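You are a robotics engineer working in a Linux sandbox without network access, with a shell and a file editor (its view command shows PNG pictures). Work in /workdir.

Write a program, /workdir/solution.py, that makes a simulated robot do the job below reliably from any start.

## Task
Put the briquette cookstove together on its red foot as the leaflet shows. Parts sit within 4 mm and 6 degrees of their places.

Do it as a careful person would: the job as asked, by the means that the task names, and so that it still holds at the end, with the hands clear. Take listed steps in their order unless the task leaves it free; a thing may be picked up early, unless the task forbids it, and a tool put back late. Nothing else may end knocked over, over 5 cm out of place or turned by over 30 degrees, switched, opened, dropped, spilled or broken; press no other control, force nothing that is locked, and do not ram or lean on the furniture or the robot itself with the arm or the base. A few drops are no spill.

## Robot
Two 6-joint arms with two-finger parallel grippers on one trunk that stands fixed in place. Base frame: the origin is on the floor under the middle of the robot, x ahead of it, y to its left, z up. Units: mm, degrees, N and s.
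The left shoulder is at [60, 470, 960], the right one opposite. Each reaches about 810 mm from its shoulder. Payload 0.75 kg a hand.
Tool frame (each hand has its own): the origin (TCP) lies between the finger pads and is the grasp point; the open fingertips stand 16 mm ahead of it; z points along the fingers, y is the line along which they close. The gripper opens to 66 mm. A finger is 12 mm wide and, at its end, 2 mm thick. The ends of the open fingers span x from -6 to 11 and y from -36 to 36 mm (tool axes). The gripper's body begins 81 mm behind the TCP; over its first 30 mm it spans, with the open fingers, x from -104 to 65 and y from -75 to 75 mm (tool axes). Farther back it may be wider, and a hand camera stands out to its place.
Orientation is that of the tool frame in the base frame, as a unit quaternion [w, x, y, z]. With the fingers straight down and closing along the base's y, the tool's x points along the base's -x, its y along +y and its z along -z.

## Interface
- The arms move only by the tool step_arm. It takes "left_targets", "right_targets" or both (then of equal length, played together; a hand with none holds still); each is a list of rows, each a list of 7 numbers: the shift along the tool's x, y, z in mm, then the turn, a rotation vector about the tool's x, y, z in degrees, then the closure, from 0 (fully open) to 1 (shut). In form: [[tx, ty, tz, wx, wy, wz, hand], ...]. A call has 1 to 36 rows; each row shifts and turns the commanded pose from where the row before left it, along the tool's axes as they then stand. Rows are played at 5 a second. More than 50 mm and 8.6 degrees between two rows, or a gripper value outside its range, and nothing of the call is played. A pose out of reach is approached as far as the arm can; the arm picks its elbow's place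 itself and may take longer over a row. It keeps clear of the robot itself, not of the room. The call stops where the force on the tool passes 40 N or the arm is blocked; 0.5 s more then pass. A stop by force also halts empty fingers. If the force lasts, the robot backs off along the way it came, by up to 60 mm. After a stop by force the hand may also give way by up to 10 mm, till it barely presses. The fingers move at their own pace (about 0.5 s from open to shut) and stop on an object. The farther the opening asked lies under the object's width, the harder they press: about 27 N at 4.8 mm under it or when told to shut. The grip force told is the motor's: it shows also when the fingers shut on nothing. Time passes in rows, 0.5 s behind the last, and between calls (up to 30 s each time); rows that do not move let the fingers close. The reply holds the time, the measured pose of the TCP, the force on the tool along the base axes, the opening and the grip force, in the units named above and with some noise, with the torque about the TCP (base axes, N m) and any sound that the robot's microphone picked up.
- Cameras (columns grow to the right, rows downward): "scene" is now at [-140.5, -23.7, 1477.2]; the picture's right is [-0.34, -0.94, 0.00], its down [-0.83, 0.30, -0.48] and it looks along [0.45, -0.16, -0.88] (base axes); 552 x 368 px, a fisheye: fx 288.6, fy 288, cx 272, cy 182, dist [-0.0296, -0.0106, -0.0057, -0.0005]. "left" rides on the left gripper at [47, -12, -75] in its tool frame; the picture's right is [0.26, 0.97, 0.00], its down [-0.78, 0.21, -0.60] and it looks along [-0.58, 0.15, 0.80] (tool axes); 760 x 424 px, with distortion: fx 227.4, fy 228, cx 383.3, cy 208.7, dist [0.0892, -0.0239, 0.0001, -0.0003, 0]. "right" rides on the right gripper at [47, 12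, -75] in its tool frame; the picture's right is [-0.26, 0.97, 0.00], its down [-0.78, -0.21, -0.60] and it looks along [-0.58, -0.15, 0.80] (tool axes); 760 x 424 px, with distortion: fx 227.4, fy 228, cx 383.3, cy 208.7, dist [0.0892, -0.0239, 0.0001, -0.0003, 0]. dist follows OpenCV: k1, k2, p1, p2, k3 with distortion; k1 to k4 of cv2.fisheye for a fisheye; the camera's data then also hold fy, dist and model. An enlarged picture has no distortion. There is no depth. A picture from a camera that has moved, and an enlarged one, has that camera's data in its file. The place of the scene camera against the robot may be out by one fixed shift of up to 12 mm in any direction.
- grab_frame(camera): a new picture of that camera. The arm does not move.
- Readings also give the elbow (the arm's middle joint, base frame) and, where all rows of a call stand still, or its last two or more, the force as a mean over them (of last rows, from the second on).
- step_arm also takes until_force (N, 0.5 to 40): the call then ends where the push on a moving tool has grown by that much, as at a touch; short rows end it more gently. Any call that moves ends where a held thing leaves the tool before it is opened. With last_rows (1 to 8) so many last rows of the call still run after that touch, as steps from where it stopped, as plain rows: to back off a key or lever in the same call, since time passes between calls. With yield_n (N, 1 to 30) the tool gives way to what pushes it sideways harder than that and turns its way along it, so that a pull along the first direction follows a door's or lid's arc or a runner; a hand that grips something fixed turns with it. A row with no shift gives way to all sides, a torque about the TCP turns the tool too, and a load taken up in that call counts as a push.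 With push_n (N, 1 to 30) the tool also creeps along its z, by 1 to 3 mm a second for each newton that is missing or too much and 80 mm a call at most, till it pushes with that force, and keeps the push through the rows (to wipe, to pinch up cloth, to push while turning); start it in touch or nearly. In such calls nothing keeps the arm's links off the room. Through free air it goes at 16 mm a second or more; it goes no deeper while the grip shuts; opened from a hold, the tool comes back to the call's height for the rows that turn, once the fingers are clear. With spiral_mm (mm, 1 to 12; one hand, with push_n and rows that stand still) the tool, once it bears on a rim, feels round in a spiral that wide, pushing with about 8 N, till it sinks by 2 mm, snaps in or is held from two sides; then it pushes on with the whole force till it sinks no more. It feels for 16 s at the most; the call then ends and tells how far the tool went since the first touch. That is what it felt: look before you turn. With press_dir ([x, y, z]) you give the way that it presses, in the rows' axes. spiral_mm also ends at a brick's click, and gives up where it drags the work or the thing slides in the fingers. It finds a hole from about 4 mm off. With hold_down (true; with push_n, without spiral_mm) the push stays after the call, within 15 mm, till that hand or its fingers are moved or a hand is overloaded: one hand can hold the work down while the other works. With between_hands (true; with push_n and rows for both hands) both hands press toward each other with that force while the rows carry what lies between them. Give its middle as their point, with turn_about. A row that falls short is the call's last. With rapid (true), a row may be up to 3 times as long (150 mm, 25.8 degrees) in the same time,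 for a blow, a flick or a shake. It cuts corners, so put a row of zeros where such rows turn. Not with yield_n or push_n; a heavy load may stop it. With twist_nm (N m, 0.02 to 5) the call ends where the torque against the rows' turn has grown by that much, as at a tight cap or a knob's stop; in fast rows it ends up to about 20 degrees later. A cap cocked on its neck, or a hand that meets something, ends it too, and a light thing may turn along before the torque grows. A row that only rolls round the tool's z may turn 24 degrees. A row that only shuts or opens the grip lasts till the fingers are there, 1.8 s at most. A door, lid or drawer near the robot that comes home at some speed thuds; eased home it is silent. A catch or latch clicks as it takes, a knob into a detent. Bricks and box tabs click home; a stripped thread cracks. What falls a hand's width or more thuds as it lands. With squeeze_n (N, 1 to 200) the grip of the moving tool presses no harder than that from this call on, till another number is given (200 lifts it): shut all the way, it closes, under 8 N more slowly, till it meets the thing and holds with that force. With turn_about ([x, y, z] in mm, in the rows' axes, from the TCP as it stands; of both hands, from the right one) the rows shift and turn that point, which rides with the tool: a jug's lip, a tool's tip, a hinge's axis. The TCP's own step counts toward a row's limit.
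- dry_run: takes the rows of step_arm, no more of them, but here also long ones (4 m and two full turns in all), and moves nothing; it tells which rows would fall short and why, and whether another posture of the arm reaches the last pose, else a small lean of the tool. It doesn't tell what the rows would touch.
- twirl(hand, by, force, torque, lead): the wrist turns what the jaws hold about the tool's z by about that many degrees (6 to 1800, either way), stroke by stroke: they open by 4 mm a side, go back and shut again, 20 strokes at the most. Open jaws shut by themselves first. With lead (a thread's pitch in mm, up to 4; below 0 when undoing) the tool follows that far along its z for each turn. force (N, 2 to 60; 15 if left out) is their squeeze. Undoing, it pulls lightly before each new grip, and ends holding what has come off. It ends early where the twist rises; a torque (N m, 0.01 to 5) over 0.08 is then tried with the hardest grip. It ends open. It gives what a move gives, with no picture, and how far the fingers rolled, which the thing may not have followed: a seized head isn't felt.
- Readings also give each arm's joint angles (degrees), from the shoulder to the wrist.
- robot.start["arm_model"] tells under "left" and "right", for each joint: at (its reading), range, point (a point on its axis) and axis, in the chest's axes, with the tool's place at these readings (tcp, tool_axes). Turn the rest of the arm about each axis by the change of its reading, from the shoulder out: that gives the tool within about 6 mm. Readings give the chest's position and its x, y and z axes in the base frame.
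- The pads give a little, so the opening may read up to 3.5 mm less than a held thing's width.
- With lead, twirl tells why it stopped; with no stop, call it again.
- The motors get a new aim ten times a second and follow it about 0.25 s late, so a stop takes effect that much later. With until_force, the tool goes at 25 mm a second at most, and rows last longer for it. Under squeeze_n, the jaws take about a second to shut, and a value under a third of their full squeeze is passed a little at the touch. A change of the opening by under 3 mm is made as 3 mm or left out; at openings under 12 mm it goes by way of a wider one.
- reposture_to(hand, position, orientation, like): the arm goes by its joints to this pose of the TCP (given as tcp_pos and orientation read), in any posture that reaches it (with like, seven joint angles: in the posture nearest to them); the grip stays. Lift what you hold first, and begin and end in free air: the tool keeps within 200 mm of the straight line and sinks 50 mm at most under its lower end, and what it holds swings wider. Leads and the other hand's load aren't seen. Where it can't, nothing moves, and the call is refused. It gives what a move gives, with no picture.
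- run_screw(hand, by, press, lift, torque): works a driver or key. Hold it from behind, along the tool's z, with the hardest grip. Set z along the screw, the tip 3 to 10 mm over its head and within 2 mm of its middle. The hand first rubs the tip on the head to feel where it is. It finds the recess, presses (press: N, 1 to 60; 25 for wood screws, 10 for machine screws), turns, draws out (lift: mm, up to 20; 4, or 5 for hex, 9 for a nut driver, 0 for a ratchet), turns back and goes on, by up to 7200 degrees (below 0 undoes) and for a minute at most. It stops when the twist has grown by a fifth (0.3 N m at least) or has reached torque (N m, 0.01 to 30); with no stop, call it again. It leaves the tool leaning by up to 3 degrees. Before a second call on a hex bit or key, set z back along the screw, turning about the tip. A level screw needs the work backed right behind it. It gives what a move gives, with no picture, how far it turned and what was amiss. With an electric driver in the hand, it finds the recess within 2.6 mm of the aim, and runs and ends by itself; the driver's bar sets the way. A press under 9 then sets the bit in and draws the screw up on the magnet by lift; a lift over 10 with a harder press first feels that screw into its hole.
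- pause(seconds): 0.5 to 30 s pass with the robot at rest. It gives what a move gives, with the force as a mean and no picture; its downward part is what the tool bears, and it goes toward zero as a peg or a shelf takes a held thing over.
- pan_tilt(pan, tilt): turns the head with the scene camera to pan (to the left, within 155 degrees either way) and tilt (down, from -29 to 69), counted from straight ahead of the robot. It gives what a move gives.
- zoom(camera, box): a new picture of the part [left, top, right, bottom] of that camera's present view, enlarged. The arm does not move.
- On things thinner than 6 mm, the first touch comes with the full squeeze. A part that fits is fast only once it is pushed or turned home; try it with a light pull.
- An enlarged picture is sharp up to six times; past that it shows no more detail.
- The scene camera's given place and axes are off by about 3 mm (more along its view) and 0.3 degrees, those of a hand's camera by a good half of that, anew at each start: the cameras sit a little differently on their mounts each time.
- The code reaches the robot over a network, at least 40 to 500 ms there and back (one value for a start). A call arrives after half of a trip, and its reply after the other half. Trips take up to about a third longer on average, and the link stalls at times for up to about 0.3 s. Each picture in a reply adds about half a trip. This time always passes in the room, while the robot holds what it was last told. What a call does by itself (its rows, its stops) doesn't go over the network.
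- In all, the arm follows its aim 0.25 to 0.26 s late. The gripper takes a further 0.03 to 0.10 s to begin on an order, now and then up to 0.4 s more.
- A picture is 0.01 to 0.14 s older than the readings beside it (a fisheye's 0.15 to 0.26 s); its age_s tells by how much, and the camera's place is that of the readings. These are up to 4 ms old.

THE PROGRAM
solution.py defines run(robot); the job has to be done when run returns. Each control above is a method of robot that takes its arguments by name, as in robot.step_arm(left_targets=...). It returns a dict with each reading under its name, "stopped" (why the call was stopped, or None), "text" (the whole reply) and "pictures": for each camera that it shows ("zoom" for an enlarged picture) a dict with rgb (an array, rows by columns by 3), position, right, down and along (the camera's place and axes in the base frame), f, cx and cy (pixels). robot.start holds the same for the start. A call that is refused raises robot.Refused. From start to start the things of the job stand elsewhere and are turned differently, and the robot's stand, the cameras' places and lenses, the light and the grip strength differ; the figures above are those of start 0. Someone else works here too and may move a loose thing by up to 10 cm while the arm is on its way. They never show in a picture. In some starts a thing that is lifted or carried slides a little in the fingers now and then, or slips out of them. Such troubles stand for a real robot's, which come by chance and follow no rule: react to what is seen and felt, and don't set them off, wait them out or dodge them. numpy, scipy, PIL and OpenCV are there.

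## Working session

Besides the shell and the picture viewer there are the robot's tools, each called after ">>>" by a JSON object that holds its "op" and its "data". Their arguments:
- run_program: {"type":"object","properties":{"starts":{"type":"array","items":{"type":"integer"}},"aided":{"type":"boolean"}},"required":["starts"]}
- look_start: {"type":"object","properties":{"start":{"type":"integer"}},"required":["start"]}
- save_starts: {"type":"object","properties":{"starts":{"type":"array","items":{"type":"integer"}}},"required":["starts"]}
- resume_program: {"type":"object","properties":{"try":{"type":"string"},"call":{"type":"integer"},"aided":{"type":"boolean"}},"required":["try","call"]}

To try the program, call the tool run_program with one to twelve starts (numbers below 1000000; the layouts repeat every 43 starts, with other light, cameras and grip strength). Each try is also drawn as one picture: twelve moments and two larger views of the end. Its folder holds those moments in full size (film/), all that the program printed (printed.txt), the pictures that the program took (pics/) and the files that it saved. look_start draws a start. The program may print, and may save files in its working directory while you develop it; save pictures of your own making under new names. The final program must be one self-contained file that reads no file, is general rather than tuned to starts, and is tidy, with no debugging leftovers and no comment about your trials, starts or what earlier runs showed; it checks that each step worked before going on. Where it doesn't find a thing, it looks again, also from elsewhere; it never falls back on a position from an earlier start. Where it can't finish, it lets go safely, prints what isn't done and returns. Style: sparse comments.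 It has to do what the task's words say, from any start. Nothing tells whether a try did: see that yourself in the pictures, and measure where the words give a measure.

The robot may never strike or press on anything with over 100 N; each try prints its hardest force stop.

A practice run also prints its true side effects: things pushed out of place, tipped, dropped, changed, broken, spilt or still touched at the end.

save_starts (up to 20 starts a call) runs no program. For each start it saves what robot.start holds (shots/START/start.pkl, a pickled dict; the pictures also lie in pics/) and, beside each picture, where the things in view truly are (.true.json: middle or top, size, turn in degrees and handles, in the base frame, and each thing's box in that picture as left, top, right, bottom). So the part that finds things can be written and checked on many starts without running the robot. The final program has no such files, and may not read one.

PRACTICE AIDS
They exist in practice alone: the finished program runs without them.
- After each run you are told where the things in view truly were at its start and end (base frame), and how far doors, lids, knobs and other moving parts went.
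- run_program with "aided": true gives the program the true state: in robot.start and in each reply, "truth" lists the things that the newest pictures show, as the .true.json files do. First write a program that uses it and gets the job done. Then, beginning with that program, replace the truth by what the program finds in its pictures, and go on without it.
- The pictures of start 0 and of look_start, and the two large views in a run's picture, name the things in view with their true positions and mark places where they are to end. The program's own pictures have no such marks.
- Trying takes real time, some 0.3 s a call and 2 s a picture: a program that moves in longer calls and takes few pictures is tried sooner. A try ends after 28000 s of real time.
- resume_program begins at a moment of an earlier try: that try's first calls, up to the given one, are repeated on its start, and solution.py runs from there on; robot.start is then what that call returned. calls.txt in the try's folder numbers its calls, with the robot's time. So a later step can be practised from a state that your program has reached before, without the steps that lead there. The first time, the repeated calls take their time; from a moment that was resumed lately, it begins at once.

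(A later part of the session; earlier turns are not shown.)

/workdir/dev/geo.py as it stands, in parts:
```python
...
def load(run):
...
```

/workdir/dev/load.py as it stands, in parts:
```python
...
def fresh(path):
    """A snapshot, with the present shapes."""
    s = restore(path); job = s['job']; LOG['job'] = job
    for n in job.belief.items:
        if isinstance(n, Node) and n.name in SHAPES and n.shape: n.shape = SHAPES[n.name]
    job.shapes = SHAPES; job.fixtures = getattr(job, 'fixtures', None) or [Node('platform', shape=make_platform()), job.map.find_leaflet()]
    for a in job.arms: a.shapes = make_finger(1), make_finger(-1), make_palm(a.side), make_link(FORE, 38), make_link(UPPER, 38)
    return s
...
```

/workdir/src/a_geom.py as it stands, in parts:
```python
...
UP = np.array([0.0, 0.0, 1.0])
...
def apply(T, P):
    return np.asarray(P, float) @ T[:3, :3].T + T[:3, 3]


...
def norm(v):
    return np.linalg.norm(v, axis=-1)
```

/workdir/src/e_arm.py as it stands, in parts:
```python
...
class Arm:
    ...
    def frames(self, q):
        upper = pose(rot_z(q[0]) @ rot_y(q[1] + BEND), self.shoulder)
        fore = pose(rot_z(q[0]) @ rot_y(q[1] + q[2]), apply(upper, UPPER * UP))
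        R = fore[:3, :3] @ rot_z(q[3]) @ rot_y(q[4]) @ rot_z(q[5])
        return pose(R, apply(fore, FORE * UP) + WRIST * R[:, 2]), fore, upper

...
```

```bash
cd /workdir; for s in 85 128; do echo == $s; sed -n '/plan .* jacket/,/released jacket/p' runs/041_start$s/log.txt | cut -c1-200 | head -60; done; echo == 42; sed -n '/plan .* liner/,$p' runs/041_start42/log.txt | cut -c1-170 | head -50
```

```text
== 85
373  552 plan right jacket 8.56 width 3 low 85 tilt 45.0
375  559    look085 jacket [6.7] |r 0.95/206 d0.8,0.0 all 0.95 m0.95 firm 0.81
377  562    look086 jacket [2.7] |r 0.94/191 d0.4,0.1 all 0.94 m0.94 firm 0.78
382  568 at grip [ 0.3 -0.5 -1.2]
386  573    look087 jacket [12.2] |r 0.90/135 d2.8,2.1 all 0.90 m0.90 firm 0.74
386  573 held [-2.6  0.2 -0.7  0.9  0.1 -1.9] 3.7
388  583 STOPPED stopped in row 8 (right hand): the arm was blocked; the commanded pose is now the measured one
388  583 TROUBLE the right arm was stopped in row 8 (right hand): the arm was blocked 
394  584    look088 jacket [2.2] |r 0.87/134 d0.1,0.0 all 0.87 m0.87 firm 0.70
394  584 held [-2.6  0.3 -0.7  0.9  0.1 -1.9] 3.7
395  588 STOPPED stopped in row 5 (right hand): the arm was blocked; the commanded pose is now the measured one
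395  588 TROUBLE the right arm was stopped in row 5 (right hand): the arm was blocked 
401  590    look089 jacket [2.1] |r 0.86/134 d0.0,0.0 all 0.86 m0.86 firm 0.64
401  590 held [-2.6  0.3 -0.7  0.9  0.1 -1.9] 3.7
402  594 STOPPED stopped in row 4 (right hand): the force on the tool passed its limit at 40 N (the readings are from after the stop); the commanded pose is now the measured one
402  594 TROUBLE the right arm was stopped in row 4 (right hand): the force on the tool passed its limit at 40 N (the readings are from after the stop) 
408  599 STOPPED stopped in row 5 (right hand): the force on the tool passed its limit at 40 N (the readings are from after the stop); the commanded pose is now the measured one
408  599 TROUBLE the right arm was stopped in row 5 (right hand): the force on the tool passed its limit at 40 N (the readings are from after the stop) 
414  604 STOPPED stopped in row 5 (right hand): the force on the tool passed its limit at 40 N (the readings are from after the stop); the commanded pose is now the measured one
414  604 TROUBLE the right arm was stopped in row 5 (right hand): the force on the tool passed its limit at 40 N (the readings are from after the stop) 
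420  608 STOPPED stopped in row 4 (right hand): the force on the tool passed its limit at 40 N (the readings are from after the stop); the commanded pose is now the measured one
420  608 TROUBLE the right arm was stopped in row 4 (right hand): the force on the tool passed its limit at 40 N (the readings are from after the stop) 
426  614 STOPPED stopped in row 6 (right hand): the force on the tool passed its limit at 40 N (the readings are from after the stop); the commanded pose is now the measured one
426  614 TROUBLE the right arm was stopped in row 6 (right hand): the force on the tool passed its limit at 40 N (the readings are from after the stop) 
434  630    look090 jacket [4.6] |r 0.90/134 d0.3,0.1 all 0.90 m0.90 firm 0.79
439  637    down [-1.4 -0.4  6.2] [-0.6  0.6  1. ]
440  638    down [ 1.7 -0.8  2.6] [ 1.3 -0.3  2.1]
441  639    down [ 1.5 -0.6  1.2] [2.6 0.8 3.2]
442  640    down [ 1.3 -0.   1.1] [-9.4 -0.7  3.7]
443  642    down [1.3 0.1 0.8] [0.1 1.9 7. ]
447  646    look091 jacket [49.6] |r 0.89/175 d2.5,1.0 all 0.89 m0.89 firm 0.79
455  653 plan right jacket 3.65 width 3 low 77 tilt 18.0
457  660    look092 jacket [12.9] |r 1.00/125 d2.2,0.6 all 0.99 m1.00 firm 1.00
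460  663    look093 jacket [5.2] |r 0.95/108 d0.3,0.2 all 0.96 m0.96 firm 0.73
464  669 at grip [-0.2  0.2 -0.7]
467  673    look094 jacket [12.0] |r 0.76/84 d3.2,1.5 all 0.76 m0.76 firm 0.60
467  673    look095 jacket [32.5] |r 0.74/86 d3.4,1.0 all 0.74 m0.73 firm 0.57
467  673    look096 jacket [34.1] |r 0.74/86 d8.9,0.9 all 0.74 m0.74 firm 0.60
467  673    look097 jacket [35.6] |r 0.31/116 d44.0,16.2 all 0.28 m-0.14 firm 0.02
467  673    look098 jacket [31.0] |r 0.74/88 d10.3,1.9 all 0.74 m0.73 firm 0.59
467  673 held [ 1.2  2.9 -0.5  0.7 -0.4 -1.3] 2.7
473  697    look099 jacket+grate [5.4, 45.1] |r 0.91/78 d0.2,0.1|l 1.00/61 d3.6,0.4|r 0.00/0 d5.0,0.5|l 0.74/98 d1.6,0.4 all 0.88 m0.79 firm 0.85 0.54
473  697    look100 grate [12.1] |r 0.00/0 d6.0,0.4 all 1.00 m0.30 firm 1.00
473  697    look101 grate [48.8] |l 0.74/98 d2.1,0.4 all 0.88 m0.79 firm 0.55
473  697    look102 jacket+grate [32.5, 36.1] |r 0.91/79 d3.1,0.7|l 1.00/62 d3.2,0.5|r 0.00/0 d5.2,0.5|l 0.74/98 d0.4,0.0 all 0.88 m0.80 firm 0.83 0.55
473  697    look103 jacket+grate [34.1, 37.5] |r 0.65/80 d4.8,1.7|l 0.97/63 d6.3,1.6|r 0.00/0 d5.2,0.6|l 0.76/98 d0.3,0.0 all 0.85 m0.72 firm 0.36 0.55
473  697    look104 jacket+grate [35.6, 38.9] |r 0.35/81 d2.9,1.1|l 0.65/72 d3.6,0.3|r 0.00/0 d5.2,0.8|l 0.74/98 d0.3,0.0 all 0.76 m0.22 firm 0.09 0.55
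473  697    look105 jacket+grate [31.0, 34.8] |r 0.76/79 d7.3,0.6|l 1.00/60 d8.2,0.8|r 0.00/0 d4.1,0.6|l 0.74/98 d0.1,0.1 all 0.88 m0.80 firm 0.49 0.55
473  697 align [-1.6 -6.3 93.9] 2.11
484  740    look106 jacket+grate [3.4, 12.6] |r 0.86/84 d0.3,0.1|l 0.94/134 d0.5,0.2|r 1.00/13 d0.6,0.4|l 0.85/91 d0.8,0.2 all 0.92 m0.89 firm 0.69 0.69
484  740 align [-0.2 -1.  21.8] 0.46
488  745    look107 jacket+grate [3.1, 3.5] |r 0.86/83 d0.1,0.1|l 0.92/134 d0.2,0.1|r 1.00/18 d0.3,0.1|l 0.86/81 d0.1,0.1 all 0.92 m0.90 firm 0.70 0.69
488  745 align [-0.3  0.6 16.8] 0.28
489  748    down [ 0.7 -0.7 12.5] [-0.7 -0.4  1. ]
490  749    down [ 0.1 -0.1  8.1] [1.9 1.9 1.1]
491  750    down [-0.7 -0.2  4.7] [-3.1 -0.5  1. ]
492  752    down [1.5 1.  0.6] [3.8 4.7 5.1]
494  752    look108 jacket+grate [11.9, 12.1] |r 0.83/83 d0.1,0.0|l 0.90/143 d0.3,0.1|r 1.00/20 d0.8,0.4|l 0.90/72 d0.9,0.3 all 0.91 m0.89 firm 0.75 0.73
494  752 align [0.7 0.7 0.9] 0.1
499  759    look109 jacket [3.7, 3.0] |r 0.99/104 d0.6,0.2|l 0.97/147 d0.6,0.2 all 0.93 m0.95 firm 0.93
== 128
413  501 plan right jacket 8.21 width 3 low 85 tilt 45.0
415  508    look083 jacket [6.8] |r 0.97/211 d1.5,0.1 all 0.97 m0.97 firm 0.83
417  509    look084 jacket [2.7] |r 0.94/192 d0.3,0.1 all 0.94 m0.94 firm 0.80
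420  513 at grip [ 0.3 -0.6  0.2]
424  518    look085 jacket [12.3] |r 0.93/153 d1.5,1.6 all 0.93 m0.93 firm 0.85
424  518 held [-1.2  0.1  0.7  0.6 -0.4 -1.4] 3.2
426  526 STOPPED stopped in row 6 (right hand): the arm was blocked; the commanded pose is now the measured one
426  526 TROUBLE the right arm was stopped in row 6 (right hand): the arm was blocked 
432  528    look086 jacket [2.2] |r 0.94/153 d0.1,0.1 all 0.94 m0.94 firm 0.88
432  528 held [-1.2  0.2  0.7  0.6 -0.4 -1.4] 3.2
433  530 STOPPED stopped in row 3 (right hand): the force on the tool passed its limit at 40 N (the readings are from after the stop); the commanded pose is now the measured one
433  530 TROUBLE the right arm was stopped in row 3 (right hand): the force on the tool passed its limit at 40 N (the readings are from after the stop) 
439  532    look087 jacket [2.0] |r 0.93/153 d0.0,0.0 all 0.93 m0.93 firm 0.85
439  532 held [-1.2  0.3  0.7  0.7 -0.4 -1.4] 3.2
440  535 STOPPED stopped in row 5 (right hand): the force on the tool passed its limit at 40 N (the readings are from after the stop); the commanded pose is now the measured one
440  535 TROUBLE the right arm was stopped in row 5 (right hand): the force on the tool passed its limit at 40 N (the readings are from after the stop) 
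448  551    look088 jacket [4.6] |r 0.95/152 d0.3,0.1 all 0.95 m0.95 firm 0.90
452  556    down [-0.6 -1.  10. ] [-2.  -1.1  0.5]
453  557    down [ 0.5 -0.6  3.7] [ 3.2  3.  -0.2]
454  558    down [ 0.8 -0.5  2.4] [-9.6 -9.4  1.5]
455  560    down [2.2 0.6 2.1] [-0.7 -1.8  5.4]
456  561    down [2.8 0.9 1.8] [3.8 5.6 7.7]
460  565    look089 jacket [36.9] |r 0.91/183 d2.6,0.4 all 0.87 m0.89 firm 0.78
468  572 plan right jacket 3.74 width 3 low 77 tilt 27.0
470  580    look090 jacket [9.4] |r 0.95/213 d0.3,0.3 all 0.95 m0.95 firm 0.77
473  583    look091 jacket [5.1] |r 0.96/193 d0.2,0.1 all 0.95 m0.96 firm 0.84
477  588 at grip [-0.7 -0.5 -0.5]
480  592    look092 jacket [12.0] |r 0.97/150 d0.8,0.2 all 0.94 m0.95 firm 0.92
480  592 held [-0.5 -0.2  0.6 -0.1  0.2  0. ] 2.9
486  610    look093 jacket+grate [3.1, 35.0] |r 0.95/148 d0.4,0.3|l 0.99/82 d1.3,0.5|r 1.00/9 d2.8,0.2|l 0.71/101 d3.2,0.2 all 0.89 m0.76 firm 0.90 0.46
486  610    look094 grate [10.5] |r 1.00/9 d2.1,0.3 all 0.98 m0.79 firm 1.00
486  610    look095 grate [39.2] |l 0.71/101 d4.3,0.3 all 0.84 m0.72 firm 0.44
486  610    look096 jacket+grate [32.7, 39.9] |r 0.92/146 d0.8,3.2|l 0.99/80 d4.2,3.0|r 1.00/9 d3.3,0.4|l 0.73/101 d0.1,0.1 all 0.88 m0.77 firm 0.83 0.48
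486  610    look097 jacket+grate [34.2, 41.1] |r 0.38/159 d1.0,0.2|l 0.69/94 d4.0,0.4|r 1.00/9 d3.9,0.4|l 0.72/101 d0.2,0.1 all 0.74 m0.20 firm 0.06 0.46
486  610    look098 jacket+grate [35.7, 42.4] |r 0.34/169 d2.1,0.2|l 0.59/103 d6.4,0.6|r 1.00/8 d3.6,0.7|l 0.72/101 d0.4,0.1 all 0.71 m0.16 firm 0.06 0.45
486  610    look099 jacket+grate [31.2, 38.7] |r 0.45/139 d1.3,0.6|l 0.99/79 d7.2,0.4|r 0.89/9 d6.8,0.5|l 0.73/101 d0.2,0.1 all 0.80 m0.52 firm 0.09 0.48
486  610 align [-6.7  1.9 90.6] 0.06
495  646    look100 jacket+grate [3.2, 14.3] |r 0.95/151 d0.3,0.1|l 0.77/154 d1.3,0.1|r 0.96/26 d0.6,0.2|l 0.66/103 d1.1,0.2 all 0.85 m0.71 firm 0.84 0.41
495  646    look101 grate [9.0] |r 0.96/26 d0.6,0.1 all 0.97 m0.97 firm 0.85
495  646    look102 grate [16.7] |l 0.74/99 d0.5,0.1 all 0.82 m0.73 firm 0.48
495  646    look103 jacket+grate [32.7, 33.8] |r 0.89/151 d1.2,3.1|l 0.76/152 d2.3,3.1|r 0.96/26 d0.1,0.1|l 0.68/104 d1.0,0.2 all 0.84 m0.71 firm 0.76 0.40
495  646    look104 jacket+grate [34.2, 35.2] |r 0.96/151 d9.8,3.8|l 0.77/152 d10.8,3.8|r 0.96/26 d0.2,0.1|l 0.69/104 d1.1,0.2 all 0.85 m0.72 firm 0.85 0.40
495  646    look105 jacket+grate [35.7, 36.7] |r 0.30/174 d1.0,0.4|l 0.41/164 d1.2,0.3|r 0.96/26 d0.4,0.1|l 0.66/88 d0.3,0.1 all 0.64 m0.08 firm 0.06 0.41
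495  646    look106 jacket+grate [31.2, 32.3] |r 0.89/151 d8.2,3.7|l 0.76/152 d7.5,3.7|r 0.96/26 d0.1,0.1|l 0.69/104 d1.0,0.2 all 0.84 m0.72 firm 0.76 0.41
495  646 align [ 0.6 -0.8 26.1] 0.16
503  683    look107 jacket+grate [3.3, 9.2] |r 0.97/149 d0.0,0.0|l 0.99/161 d2.0,0.2|r 0.96/28 d0.6,0.1|l 0.86/90 d1.9,0.1 all 0.93 m0.91 firm 0.92 0.80
503  683 align [-0.5 -1.9 15.6] 0.45
508  690    down [ 1.5 -1.2 15. ] [3.2 3.7 0.6]
509  691    down [-0.7  2.6 11.3] [4.5 4.  1.9]
510  692    down [0.3 1.2 8.4] [ 2.6  4.1 -0.1]
511  693    down [0.7 0.7 6.5] [3.1 5.8 0.8]
512  694    down [0.3 0.8 5.9] [-6.  -5.2 -1.4]
513  695    down [0.2 0.6 5.5] [0.7 1.3 0.2]
514  696    down [0.5 0.7 4.4] [0.5 1.3 1. ]
515  698    down [0.2 0.7 1.3] [-3.3 -2.   0.5]
516  698    down [0.2 0.5 1.1] [-0.6 -0.1  3. ]
517  700    down [0.3 0.6 1. ] [-0.5  1.3  4.6]
519  700    look108 jacket+grate [11.9, 12.1] |r 0.81/150 d0.9,0.5|l 0.96/218 d0.8,0.6|r 0.96/26 d0.7,0.1|l 0.86/86 d0.7,0.1 all 0.90 m0.89 firm 0.65 0.73
519  700 align [ 0.1 -0.3  0.4] 0.74
524  707    look109 jacket [3.7, 3.0] |r 0.91/214 d0.6,0.6|l 0.95/239 d0.5,0.6 all 0.93 m0.93 firm 0.63
== 42
345  458 plan left liner 3.91 width 8 low 52 tilt 27.0
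347  469    look076 liner [6.0] |l 1.00/93 d2.3,0.0 all 1.00 m1.00 firm 1.00
350  472    look077 liner [2.4] |l 0.99/103 d0.3,0.1 all 0.99 m0.99 firm 0.93
355  478 at grip [0.1 0.8 0.1]
359  483    look078 liner [9.0] |l 0.98/103 d1.7,2.0 all 0.98 m0.98 firm 0.90
359  483 held [ 0.9 -1.1  0.9 -1.9 -0.5  0.1] 8.2
360  486 STOPPED stopped in row 8 (left hand): the held thing left the tool; the commanded pose is now the measured one
360  486 TROUBLE the left arm was stopped in row 8 (left hand): the held thing left the tool 
363  490 TROUBLE a place is out of the left arm's reach 
374  509 find liner [651.  629.1 776. ] 0.0 -0.0 0.0 122.0 0.07
376  509 find liner [778.2 408.1 776. ] 0.0 -0.0 0.0 138.0 0.08
378  509 find liner [778.2 408.1 776. ] 0.0 -0.0 0.0 139.0 0.09
380  509 find liner [649.  348.5 906.9] 13.63 -0.05 0.05 82.0 0.07
382  509 find liner [763.1 395.8 785.2] 7.96 -0.05 0.05 196.0 0.07
384  509 find liner [797.2 409.7 752.1] 16.49 -0.05 0.05 181.0 0.1
386  509 find liner [628.4 349.3 870.3] 34.63 -0.05 0.05 144.0 0.1
388  509 find liner [713.2 369.9 792.1] 16.03 -0.05 0.05 230.0 0.04
391  524 find liner [768.5 401.8 776. ] 0.0 -0.0 0.0 165.0 0.05
392  524 find liner [768.  401.8 776. ] 0.0 -0.0 0.0 164.0 0.05
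393  524 find liner [744.2 402.7 776. ] 0.0 -0.0 0.0 163.0 0.05
394  524 find liner [719.2 405.9 796.5] 38.28 -0.05 0.05 121.0 0.12
395  524 find liner [775.9 402.2 757.8] 19.78 -0.05 0.05 177.0 0.07
396  524 find liner [758.6 403.  775.3] 17.68 -0.05 0.05 176.0 0.04
397  524 find liner [719.3 405.7 794.9] 38.12 -0.05 0.05 122.0 0.13
398  524 find liner [716.8 406.7 796.8] 37.36 -0.05 0.05 123.0 0.12
402  536 find liner [ 472.9 -425.8  776. ] 0.0 -0.0 0.0 181.0 0.06
403  536 find liner [ 799.3 -290.3  776. ] 0.0 -0.0 0.0 30.0 0.05
404  536 find liner [ 446.  -763.3  776. ] 0.0 -0.0 0.0 163.0 0.03
405  536 find liner [473.9 -92.  829.4] 21.49 -0.05 0.05 114.0 0.07
406  536 find liner [491.8 -72.1 866.2] 22.97 0.32 0.05 47.0 0.37
407  536 find liner [ 472.7 -116.7  845.3] 32.24 -0.05 0.05 117.0 0.13
408  536 find liner [ 496.3 -112.6  849.9] 14.79 -0.05 0.05 78.0 0.28
409  536 find liner [427.5 -98.6 805.7] 27.35 -0.05 0.05 87.0 0.09
413  550 find liner [681.1 627.1 776. ] 0.0 0.32 0.0 71.0 0.16
414  550 find liner [760.9 405.3 776. ] 0.0 -0.0 0.0 159.0 0.04
415  550 find liner [761.1 405.2 776. ] 0.0 -0.0 0.0 161.0 0.04
416  550 find liner [756.  409.6 761.9] 30.49 -0.05 0.05 142.0 0.12
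417  550 find liner [765.3 402.8 763.2] 16.32 -0.05 0.05 174.0 0.05
418  550 find liner [724.5 404.  796.8] 26.16 -0.05 0.05 140.0 0.1
419  550 find liner [740.  395.2 776. ] 19.6 -0.05 0.05 166.0 0.05
420  550 find liner [720.  411.5 803.8] 33.98 -0.05 0.05 115.0 0.07
424  564 find liner [759.2 413.8 776. ] 0.0 -0.0 0.0 163.0 0.14
425  564 find liner [759.1 413.9 776. ] 0.0 -0.0 0.0 163.0 0.15
426  564 find liner [759.3 413.9 776. ] 0.0 -0.0 0.0 163.0 0.14
427  564 find liner [737.5 352.5 769.8] 25.87 -0.05 0.05 164.0 0.05
428  564 find liner [765.9 394.  755.3] 49.27 -0.05 0.05 184.0 0.07
429  564 find liner [753.5 372.5 759.9] 33.36 -0.05 0.05 173.0 0.05
430  564 find liner [726.3 306.2 785.1] 28.2 -0.05 0.05 164.0 0.05
431  564 find liner [749.4 338.1 774.2] 35.74 -0.05 0.05 166.0 0.05
432  574 TROUBLE the liner is not to be found 
```

View /tmp/f42.png

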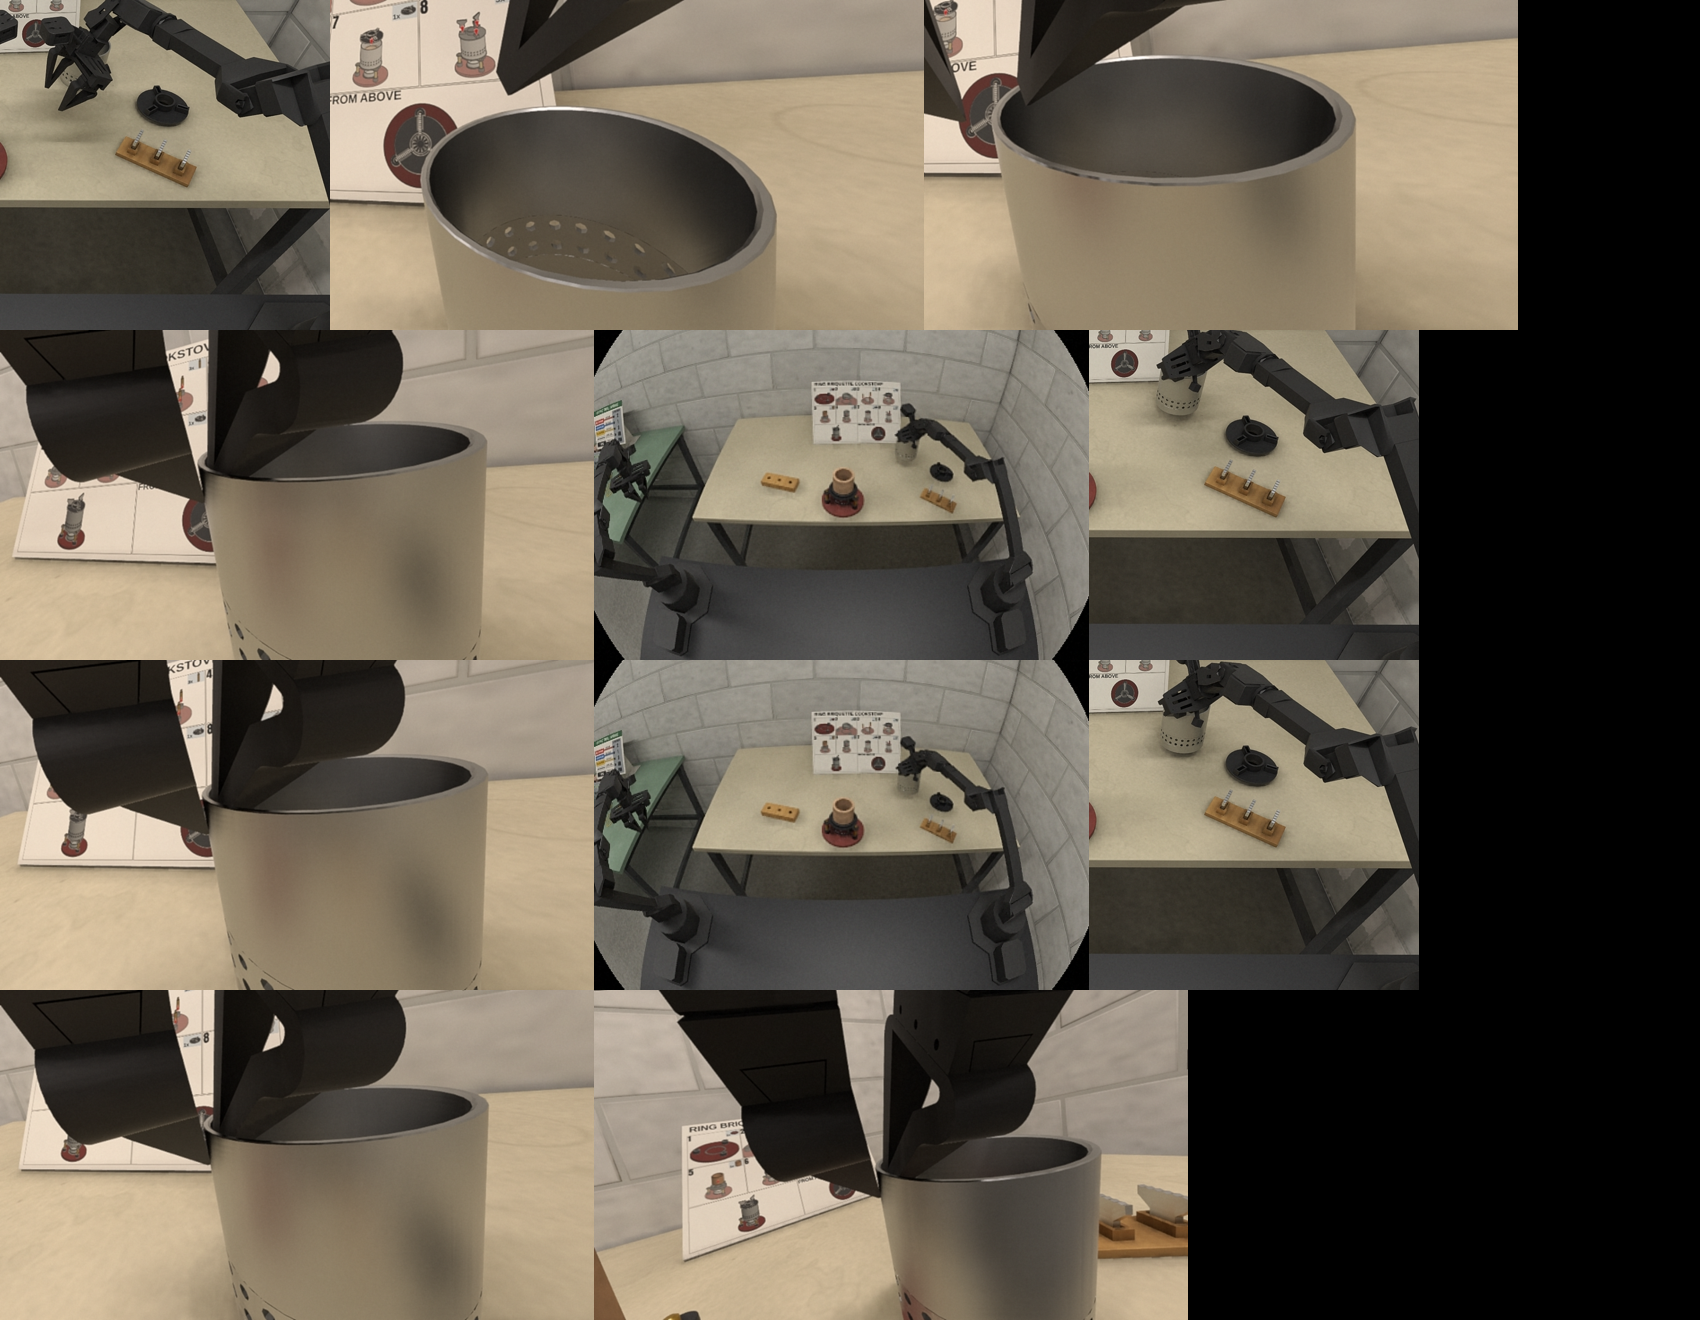

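View /workdir/runs/041_start42/film.png

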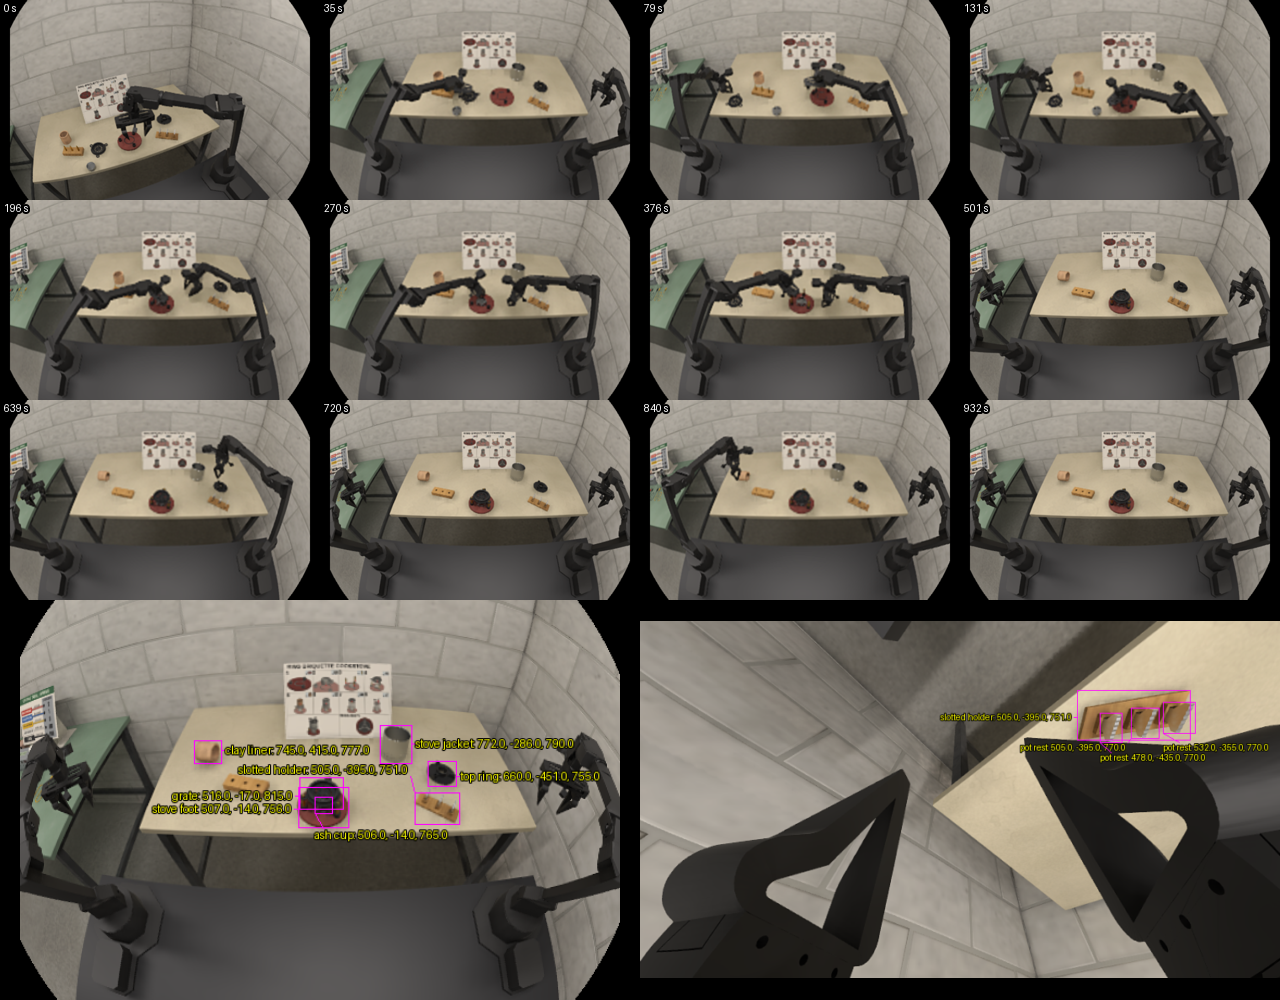

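```bash
cd /workdir && export OMP_NUM_THREADS=1 OPENBLAS_NUM_THREADS=1 && cat dev/load.py; ls runs/041_start85/*.pkl runs/041_start128/*.pkl runs/041_start42/*.pkl | grep -v weak | grep -v released | tr '\n' ' '; cat > /tmp/p.py <<'E'
exec(open('/workdir/dev/load.py').read())
import pickle,glob
for run,lo,hi in (('041_start85',380,436),('041_start128',418,450),('041_start42',353,364)):
    print(run)
    for p in pickle.load(open('/workdir/runs/%s/plays.pkl'%run,'rb')):
        if lo<=p[1]<=hi: print(' ',p[0],p[1],'from',p[2],'goal',p[5],'got',p[7],'lag',p[4][1:3],'F',p[9])
    for f in sorted(glob.glob('/workdir/runs/%s/snap*trouble.pkl'%run))[:8]:
        job=fresh(f)['job']; a=job.right if '42' not in run[-2:] else job.left
        out=(apply(a.frames(a.q)[0],-130*UP)-a.shoulder)
        print(' ',f[-20:],'q',a.q,'hand',a.hand.T[:3,3],'out',round(norm(out[:2])),'tcp',round(norm((a.hand.T[:3,3]-a.shoulder)[:2])),'F',a.force,'lag',a.lag)
E
python /tmp/p.py
```

```text
import os, glob, sys
os.makedirs('/tmp/w', exist_ok=True); os.chdir('/tmp/w')
__name__ = '<run_path>'
for f in sorted(glob.glob('/workdir/src/[a-y]_*.py')) + ['/workdir/dev/hook.py']:
    exec(compile(open(f).read(), f, 'exec'))
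def fresh(path):
    """A snapshot, with the present shapes."""
    s = restore(path); job = s['job']; LOG['job'] = job
    for n in job.belief.items:
        if isinstance(n, Node) and n.name in SHAPES and n.shape: n.shape = SHAPES[n.name]
    job.shapes = SHAPES; job.fixtures = getattr(job, 'fixtures', None) or [Node('platform', shape=make_platform()), job.map.find_leaflet()]
    for a in job.arms: a.shapes = make_finger(1), make_finger(-1), make_palm(a.side), make_link(FORE, 38), make_link(UPPER, 38)
    return s
SHAPES = make_shapes()
def sheet(ims, path='/workdir/pics/a.png', W=1520):
    rows, cur = [], []
    for i in ims:
        if cur and sum(c.shape[1] for c in cur) + i.shape[1] > W: rows.append(cur); cur = []
        cur.append(i)
    rows.append(cur); out = []
    for r in rows:
        H = max(i.shape[0] for i in r); a = np.hstack([np.pad(i, ((0, H - i.shape[0]), (0, 0), (0, 0))) for i in r]); out.append(np.pad(a, ((0, 0), (0, max(W - a.shape[1], 0)), (0, 0))))
    Image.fromarray(np.vstack(out)).save(path)
import json
def pictures(run, upto, count):
    """The last pictures of a run, as the program got them."""
    files = sorted(glob.glob('/workdir/runs/%s/pics/*.png' % run), key=lambda f: int(os.path.basename(f).split('_')[0]))
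    files = [f for f in files if int(os.path.basename(f).split('_')[0]) <= upto][-count:]
    return [dict(json.load(open(f[:-3] + 'json')), rgb=np.array(Image.open(f).convert('RGB')), file=f) for f in files]
def render(view, solids, step=2):
    """The model's materials over a zoomed picture."""
    u, v = np.meshgrid(np.arange(0, view.size[0], step), np.arange(0, view.size[1], step)); C = view.camera.world()
    rays = unit(np.stack([(u - view.pic['cx']) / view.f, (v - view.pic['cy']) / view.f, np.ones_like(u)], -1)).reshape(-1, 3) @ C[:3, :3].T
    m = first_hit(solids, C[:3, 3], rays, 0)[1].reshape(u.shape)
    col = np.array([(128,128,128),(0,0,255),(255,0,0),(200,150,50),(255,128,128),(255,255,0),(0,255,255),(255,0,255)])[m]
    im = (.75 * 255 * (view.pic['rgb'] / 255.) ** .6 + .25 * cv2.resize(col.astype(np.uint8), tuple(view.size), interpolation=0)).astype(np.uint8)
    return im[::-1, ::-1] if view.size[0] == 760 else im
runs/041_start128/plays.pkl runs/041_start128/snap0426_trouble.pkl runs/041_start128/snap0433_trouble.pkl runs/041_start128/snap0440_trouble.pkl runs/041_start42/plays.pkl runs/041_start42/snap0360_trouble.pkl runs/041_start42/snap0363_trouble.pkl runs/041_start42/snap0432_trouble.pkl runs/041_start42/snap0498_trouble.pkl runs/041_start42/snap0564_trouble.pkl runs/041_start42/snap0630_trouble.pkl runs/041_start42/snap0696_trouble.pkl runs/041_start42/snap0762_trouble.pkl runs/041_start85/plays.pkl runs/041_start85/snap0388_trouble.pkl runs/041_start85/snap0395_trouble.pkl runs/041_start85/snap0402_trouble.pkl runs/041_start85/snap0408_trouble.pkl runs/041_start85/snap0414_trouble.pkl runs/041_start85/snap0420_trouble.pkl runs/041_start85/snap0426_trouble.pkl 041_start85
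  right 380 from [ 15.2  62.3  38.9  17.4  37.5 -28.3] goal [ 15.2  62.4  39.5  17.5  36.5 -28.4] got [ 15.4  62.5  39.3  17.1  36.6 -28. ] lag [-1.   0.2] F [-0.1 -1.6  2.5]
  right 381 from [ 15.4  62.5  39.3  17.1  36.6 -28. ] goal [ 15.2  62.5  39.4  17.5  36.6 -28.4] got [ 15.3  62.6  39.2  17.5  36.7 -28.6] lag [-1.1  0.3] F [-4.  -0.9  3.2]
  right 382 from [ 15.3  62.6  39.2  17.5  36.7 -28.6] goal [ 15.2  62.6  39.1  17.5  36.8 -28.4] got [ 15.1  62.7  39.2  17.5  36.6 -28.7] lag [-1.1  0.4] F [0.7 0.6 2.6]
  right 384 from [ 15.1  62.6  39.4  17.6  36.5 -28.5] goal [ 15.1  59.8  36.9  15.7  41.6 -26. ] got [ 15.   61.1  36.6  16.   41.9 -26.2] lag [-1.2  0.3] F [ 1.6  0.7 -7.8]
  right 385 from [ 15.   61.1  36.6  16.   41.9 -26.2] goal [ 15.1  59.7  36.9  15.7  41.6 -26. ] got [ 14.9  59.9  37.   15.9  41.7 -25.7] lag [-2.1  0.6] F [23.4  5.4 -4.6]
  left 387 from [-47.   55.9  28.9 -14.8  72.   24. ] goal [ 27.3 -21.  117.8  -2.9  83.8  -2.6] got [ 27.1 -23.7 117.5  -3.7  83.3  -2.7] lag [-2.1 -0.6] F [6.6 2.5 2. ]
  right 389 from [ 14.9  59.8  29.7  13.   54.1 -21.8] goal [ 14.9  59.8  29.7  13.   54.1 -21.8] got [ 14.9  59.5  30.8  12.5  52.8 -21.8] lag [-2.2  0.5] F [ 3.8  1.3 -5.7]
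  right 396 from [ 14.9  59.5  30.3  11.3  57.3 -20.7] goal [ 14.9  59.5  30.3  11.3  57.3 -20.7] got [ 15.   59.5  30.2  10.5  56.8 -20.6] lag [-2.2  0.5] F [-3.  -0.9 -5.6]
  right 403 from [ 15.   58.5  32.4   9.5  58.  -20.3] goal [ 15.   58.5  32.4   9.5  58.  -20.3] got [ 15.   58.6  32.4   8.9  56.9 -20.3] lag [-2.2  0.5] F [20.9  5.9 -2. ]
  right 409 from [ 15.   57.7  33.9   8.   58.5 -19.9] goal [ 15.   57.7  33.9   8.   58.5 -19.9] got [ 15.   57.7  34.    7.4  57.4 -20. ] lag [-2.2  0.5] F [22.1  5.1 -1.7]
  right 415 from [ 15.   56.8  34.6   6.9  59.3 -19.8] goal [ 15.   56.8  34.6   6.9  59.3 -19.8] got [ 15.   56.7  35.4   6.3  58.4 -19.8] lag [-2.2  0.5] F [17.   3.6 -4.4]
  right 421 from [ 15.   55.5  36.7   5.1  59.5 -19.4] goal [ 15.   55.5  36.7   5.1  59.5 -19.4] got [ 15.1  55.6  36.4   4.3  59.3 -19.2] lag [-2.2  0.5] F [ 9.5  2.3 -3.8]
  right 427 from [ 15.   53.6  36.9   3.6  63.5 -18.8] goal [ 15.   53.6  36.9   3.6  63.5 -18.8] got [ 15.   53.8  37.5   3.3  62.9 -18.9] lag [-2.2  0.5] F [15.3  3.2 -3.7]
  right 433 from [ 15.   53.8  37.5   3.3  62.9 -18.9] goal [  4.9  38.4  80.9 -51.5  61.4  97.4] got [  4.9  36.7  81.4 -51.6  59.9  97.7] lag [-2.2  0.5] F [1.7 0.  1.2]
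  right 435 from [  4.9  36.3  81.8 -51.7  59.7  97.9] goal [  4.9  38.5  80.8 -51.4  61.5  97.4] got [  4.9  38.1  80.6 -51.   61.1  96.9] lag [-1.2  0.1] F [-11.4  -1.3  -0.6]
  right 436 from [  4.9  38.1  80.6 -51.   61.1  96.9] goal [  4.9  39.4  81.  -51.9  60.8  98.4] got [  5.2  39.1  81.1 -52.3  60.7  98.8] lag [-0.9  0.3] F [1.3 0.3 1.1]
  snap0388_trouble.pkl q [ 14.9  59.8  29.7  13.   54.1 -21.8] hand [ 742.8 -241.2  909.2] out 631 tcp 720 F [5.4 1.4 0.7] lag [ 0.1 -2.2  0.5 -0.8 -0.7 -0.1]
  snap0395_trouble.pkl q [ 14.9  59.5  30.3  11.3  57.3 -20.7] hand [ 733.3 -247.   900.3] out 627 tcp 709 F [-12.3  -2.7  -2.6] lag [ 0.1 -2.2  0.5 -0.8 -0.7 -0.1]
  snap0402_trouble.pkl q [ 15.   58.5  32.4   9.5  58.  -20.3] hand [ 727.5 -252.8  894.8] out 623 tcp 702 F [-11.8  -2.9  -3.2] lag [ 0.1 -2.2  0.5 -0.8 -0.7 -0.1]
  snap0408_trouble.pkl q [ 15.   57.7  33.9   8.   58.5 -19.9] hand [ 723.7 -258.   893. ] out 620 tcp 697 F [-5.1 -0.8 -0.7] lag [ 0.1 -2.2  0.5 -0.8 -0.7 -0.1]
  snap0414_trouble.pkl q [ 15.   56.8  34.6   6.9  59.3 -19.8] hand [ 721.5 -262.2  896.9] out 618 tcp 693 F [-8.6 -2.3 -2.5] lag [ 0.1 -2.2  0.5 -0.8 -0.7 -0.1]
  snap0420_trouble.pkl q [ 15.   55.5  36.7   5.1  59.5 -19.4] hand [ 716.8 -268.4  896.1] out 614 tcp 687 F [-10.2  -2.4  -3.3] lag [ 0.1 -2.2  0.5 -0.8 -0.7 -0.1]
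  snap0426_trouble.pkl q [ 15.   53.6  36.9   3.6  63.5 -18.8] hand [ 707.4 -275.5  910.1] out 607 tcp 676 F [-11.6  -3.1  -3.2] lag [ 0.1 -2.2  0.5 -0.8 -0.7 -0.1]
041_start128
  right 418 from [ 14.8  60.5  38.9  18.   39.4 -29.1] goal [ 14.8  61.3  39.7  18.7  37.6 -30. ] got [ 14.9  61.7  38.8  18.7  38.3 -30.1] lag [-1.4  0.6] F [-4.2 -1.   2.8]
  right 419 from [ 14.9  61.7  38.8  18.7  38.3 -30.1] goal [ 14.8  61.9  40.   19.1  36.7 -30.5] got [ 14.8  61.7  40.4  19.6  36.  -31.2] lag [-1.7  1.3] F [2.8 1.3 4. ]
  right 420 from [ 14.8  61.7  40.4  19.6  36.  -31.2] goal [ 14.8  62.3  40.1  19.3  36.2 -30.8] got [ 14.9  62.1  40.5  18.9  35.8 -30.6] lag [-1.5  1. ] F [-11.6  -2.1   2.7]
  right 422 from [ 14.8  62.2  40.3  18.9  35.9 -29.9] goal [ 14.8  59.3  37.8  16.8  41.  -27.3] got [ 14.8  60.8  37.4  16.5  41.5 -26.3] lag [-1.4  0.8] F [ 8.   2.7 -7.6]
  right 423 from [ 14.8  60.8  37.4  16.5  41.5 -26.3] goal [ 14.8  59.3  37.9  16.8  41.  -27.3] got [ 14.8  59.5  37.8  16.4  41.5 -26.8] lag [-2.5  1.1] F [21.9  5.8 -4.8]
  left 425 from [-46.4  44.8  48.6 -14.   62.   22.2] goal [ 32.  -20.2 117.2  -3.   83.9   1.5] got [ 32.9 -21.6 117.6  -4.7  83.5   2.6] lag [-1.2  0.1] F [6.9 3.5 2.4]
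  right 427 from [ 14.6  59.   35.7  15.3  48.7 -24.6] goal [ 14.6  59.   35.7  15.3  48.7 -24.6] got [ 14.5  59.2  35.8  15.2  48.4 -25.4] lag [-2.6  1.1] F [21.3  6.8 -4.8]
  right 434 from [ 14.4  58.3  38.5  15.   48.3 -25.2] goal [ 14.4  58.3  38.5  15.   48.3 -25.2] got [ 14.4  58.2  38.7  15.   47.9 -26. ] lag [-2.6  1.1] F [18.8  4.5 -5.2]
  right 441 from [ 14.2  58.   36.6  13.8  52.9 -24.9] goal [ 14.2  58.   36.6  13.8  52.9 -24.9] got [ 14.2  58.1  37.2  13.9  51.8 -25.8] lag [-2.6  1.1] F [21.9  4.  -3.8]
  right 447 from [ 14.2  58.1  37.2  13.9  51.8 -25.8] goal [ 47.5  48.6  61.3 -45.9  77.1 100.2] got [ 47.5  46.5  63.1 -47.1  75.4 100.9] lag [-2.6  1.1] F [1. 1. 1.]
  right 449 from [ 47.5  46.8  62.8 -47.   75.4 100.8] goal [ 47.5  48.9  61.2 -45.9  77.1 100.2] got [ 47.5  47.7  62.4 -46.3  75.7 100.3] lag [-1.6  0.1] F [-8.8 -9.7 -1.5]
  right 450 from [ 47.5  47.7  62.4 -46.3  75.7 100.3] goal [ 47.5  49.5  61.4 -46.   76.5 100.9] got [ 47.5  49.3  61.5 -46.2  76.4 100.8] lag [-0.7 -0.8] F [-6.6 -7.5 -0.5]
  snap0426_trouble.pkl q [ 14.6  59.   35.7  15.3  48.7 -24.6] hand [ 737.3 -265.8  887.3] out 629 tcp 707 F [ 7.7  1.9 -0.5] lag [-0.1 -2.6  1.1 -0.3 -1.3 -0.8]
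  snap0433_trouble.pkl q [ 14.4  58.3  38.5  15.   48.3 -25.2] hand [ 731.9 -270.8  877.1] out 625 tcp 701 F [ 9.6  1.4 -1.6] lag [-0.1 -2.6  1.1 -0.3 -1.3 -0.8]
  snap0440_trouble.pkl q [ 14.2  58.   36.6  13.8  52.9 -24.9] hand [ 725.9 -274.4  884. ] out 623 tcp 694 F [6.7 0.9 0.5] lag [-0.1 -2.6  1.1 -0.3 -1.3 -0.8]
041_start42
  left 353 from [-13.1  60.9  38.2   4.9  54.8 -18.9] goal [-13.3  62.   38.1   4.9  54.4 -18.9] got [-13.2  62.2  37.4   4.7  54.8 -18.9] lag [-1.5  0.3] F [-11.6   2.4   2.8]
  left 354 from [-13.2  62.2  37.4   4.7  54.8 -18.9] goal [-13.3  62.4  38.3   5.   53.9 -19. ] got [-13.2  62.3  38.5   4.7  53.7 -18.7] lag [-1.6  0.8] F [-6.7  2.4  2.9]
  left 355 from [-13.2  62.3  38.5   4.7  53.7 -18.7] goal [-13.3  62.6  38.4   5.   53.5 -19.1] got [-13.2  62.7  38.1   5.   53.8 -18.8] lag [-1.6  0.7] F [-4.9  0.9  3.2]
  left 357 from [-13.3  62.9  37.7   5.4  54.1 -19. ] goal [-13.3  60.3  34.7   4.9  59.6 -18. ] got [-13.5  61.   35.4   5.2  59.3 -18.1] lag [-1.6  0.9] F [ 2.  -0.4 -7.4]
  left 358 from [-13.5  61.   35.4   5.2  59.3 -18.1] goal [-13.3  60.4  34.7   4.9  59.7 -18. ] got [-13.4  60.8  34.1   5.2  60.  -18.2] lag [-2.1  0.4] F [-0.3  0.  -7. ]
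  left 361 from [-14.1  52.2  32.8   4.5  68.6 -17. ] goal [-14.1  52.2  32.8   4.5  68.6 -17. ] got [-14.1  52.1  32.5   4.   69.  -17. ] lag [-2.4  0.8] F [-1.   0.7 -4.8]
  left 362 from [-14.1  52.1  32.5   4.   69.  -17. ] goal [-14.1  52.1  32.5   4.   69.  -17. ] got [-14.1  51.5  33.    3.5  68.6 -17. ] lag [-2.4  0.8] F [17.8 -4.5  1.7]
  left 364 from [-14.2  51.7  32.4   3.4  69.1 -17.2] goal [ 32.4 -21.8 118.4  -3.1  83.9   2. ] got [ 33.2 -25.6 119.6  -4.9  83.    2.6] lag [-2.4  0.8] F [5.7 2.2 1. ]
  snap0360_trouble.pkl q [-14.1  52.2  32.8   4.5  68.6 -17. ] hand [717.2 310.4 946.5] out 604 tcp 676 F [10.5 -3.2  3.1] lag [-0.1 -2.4  0.8 -0.8 -0.7 -0.3]
  snap0363_trouble.pkl q [-14.2  51.7  32.4   3.4  69.1 -17.2] hand [715.8 307.2 954.4] out 602 tcp 676 F [21.  -4.9  1.8] lag [-0.1 -2.4  0.8 -0.8 -0.7 -0.3]
  snap0432_trouble.pkl q [ 32.6 -22.  118.1  -3.9  83.8   2.4] hand [ 281.9  589.3 1032.4] out 241 tcp 252 F [5.8 2.5 2.4] lag [-0.3  0.8 -0.2  0.6 -0.1 -0.2]
  snap0498_trouble.pkl q [ 33.3 -22.1 117.8  -3.8  84.1   3.5] hand [ 279.   591.2 1035. ] out 241 tcp 250 F [5.9 3.5 3.5] lag [-1.1  0.8 -0.2  0.8 -0.2 -1.1]
  snap0564_trouble.pkl q [ 32.9 -22.2 117.9  -3.6  84.3   2.7] hand [ 277.8  589.3 1034.8] out 240 tcp 248 F [5.1 3.4 3.3] lag [-0.6  1.  -0.2  0.8 -0.2 -0.6]
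  snap0630_trouble.pkl q [ 32.8 -21.7 117.5  -3.7  84.    2.6] hand [ 280.3  590.3 1034.5] out 243 tcp 251 F [6.5 3.4 3.2] lag [-0.4  0.7  0.   0.7 -0.1 -0.5]
  snap0696_trouble.pkl q [ 32.7 -21.3 116.7  -3.8  84.5   2.3] hand [ 282.1  590.1 1037.1] out 245 tcp 252 F [5.9 3.1 2.7] lag [-0.3  0.9 -0.4  0.6 -0.1 -0.3]
  snap0762_trouble.pkl q [ 33.2 -21.9 118.2  -3.8  83.5   3. ] hand [ 276.5  588.6 1031.4] out 242 tcp 247 F [5.2 3.2 3.2] lag [-0.6  1.  -0.8  0.6  0.3 -0.7]
```

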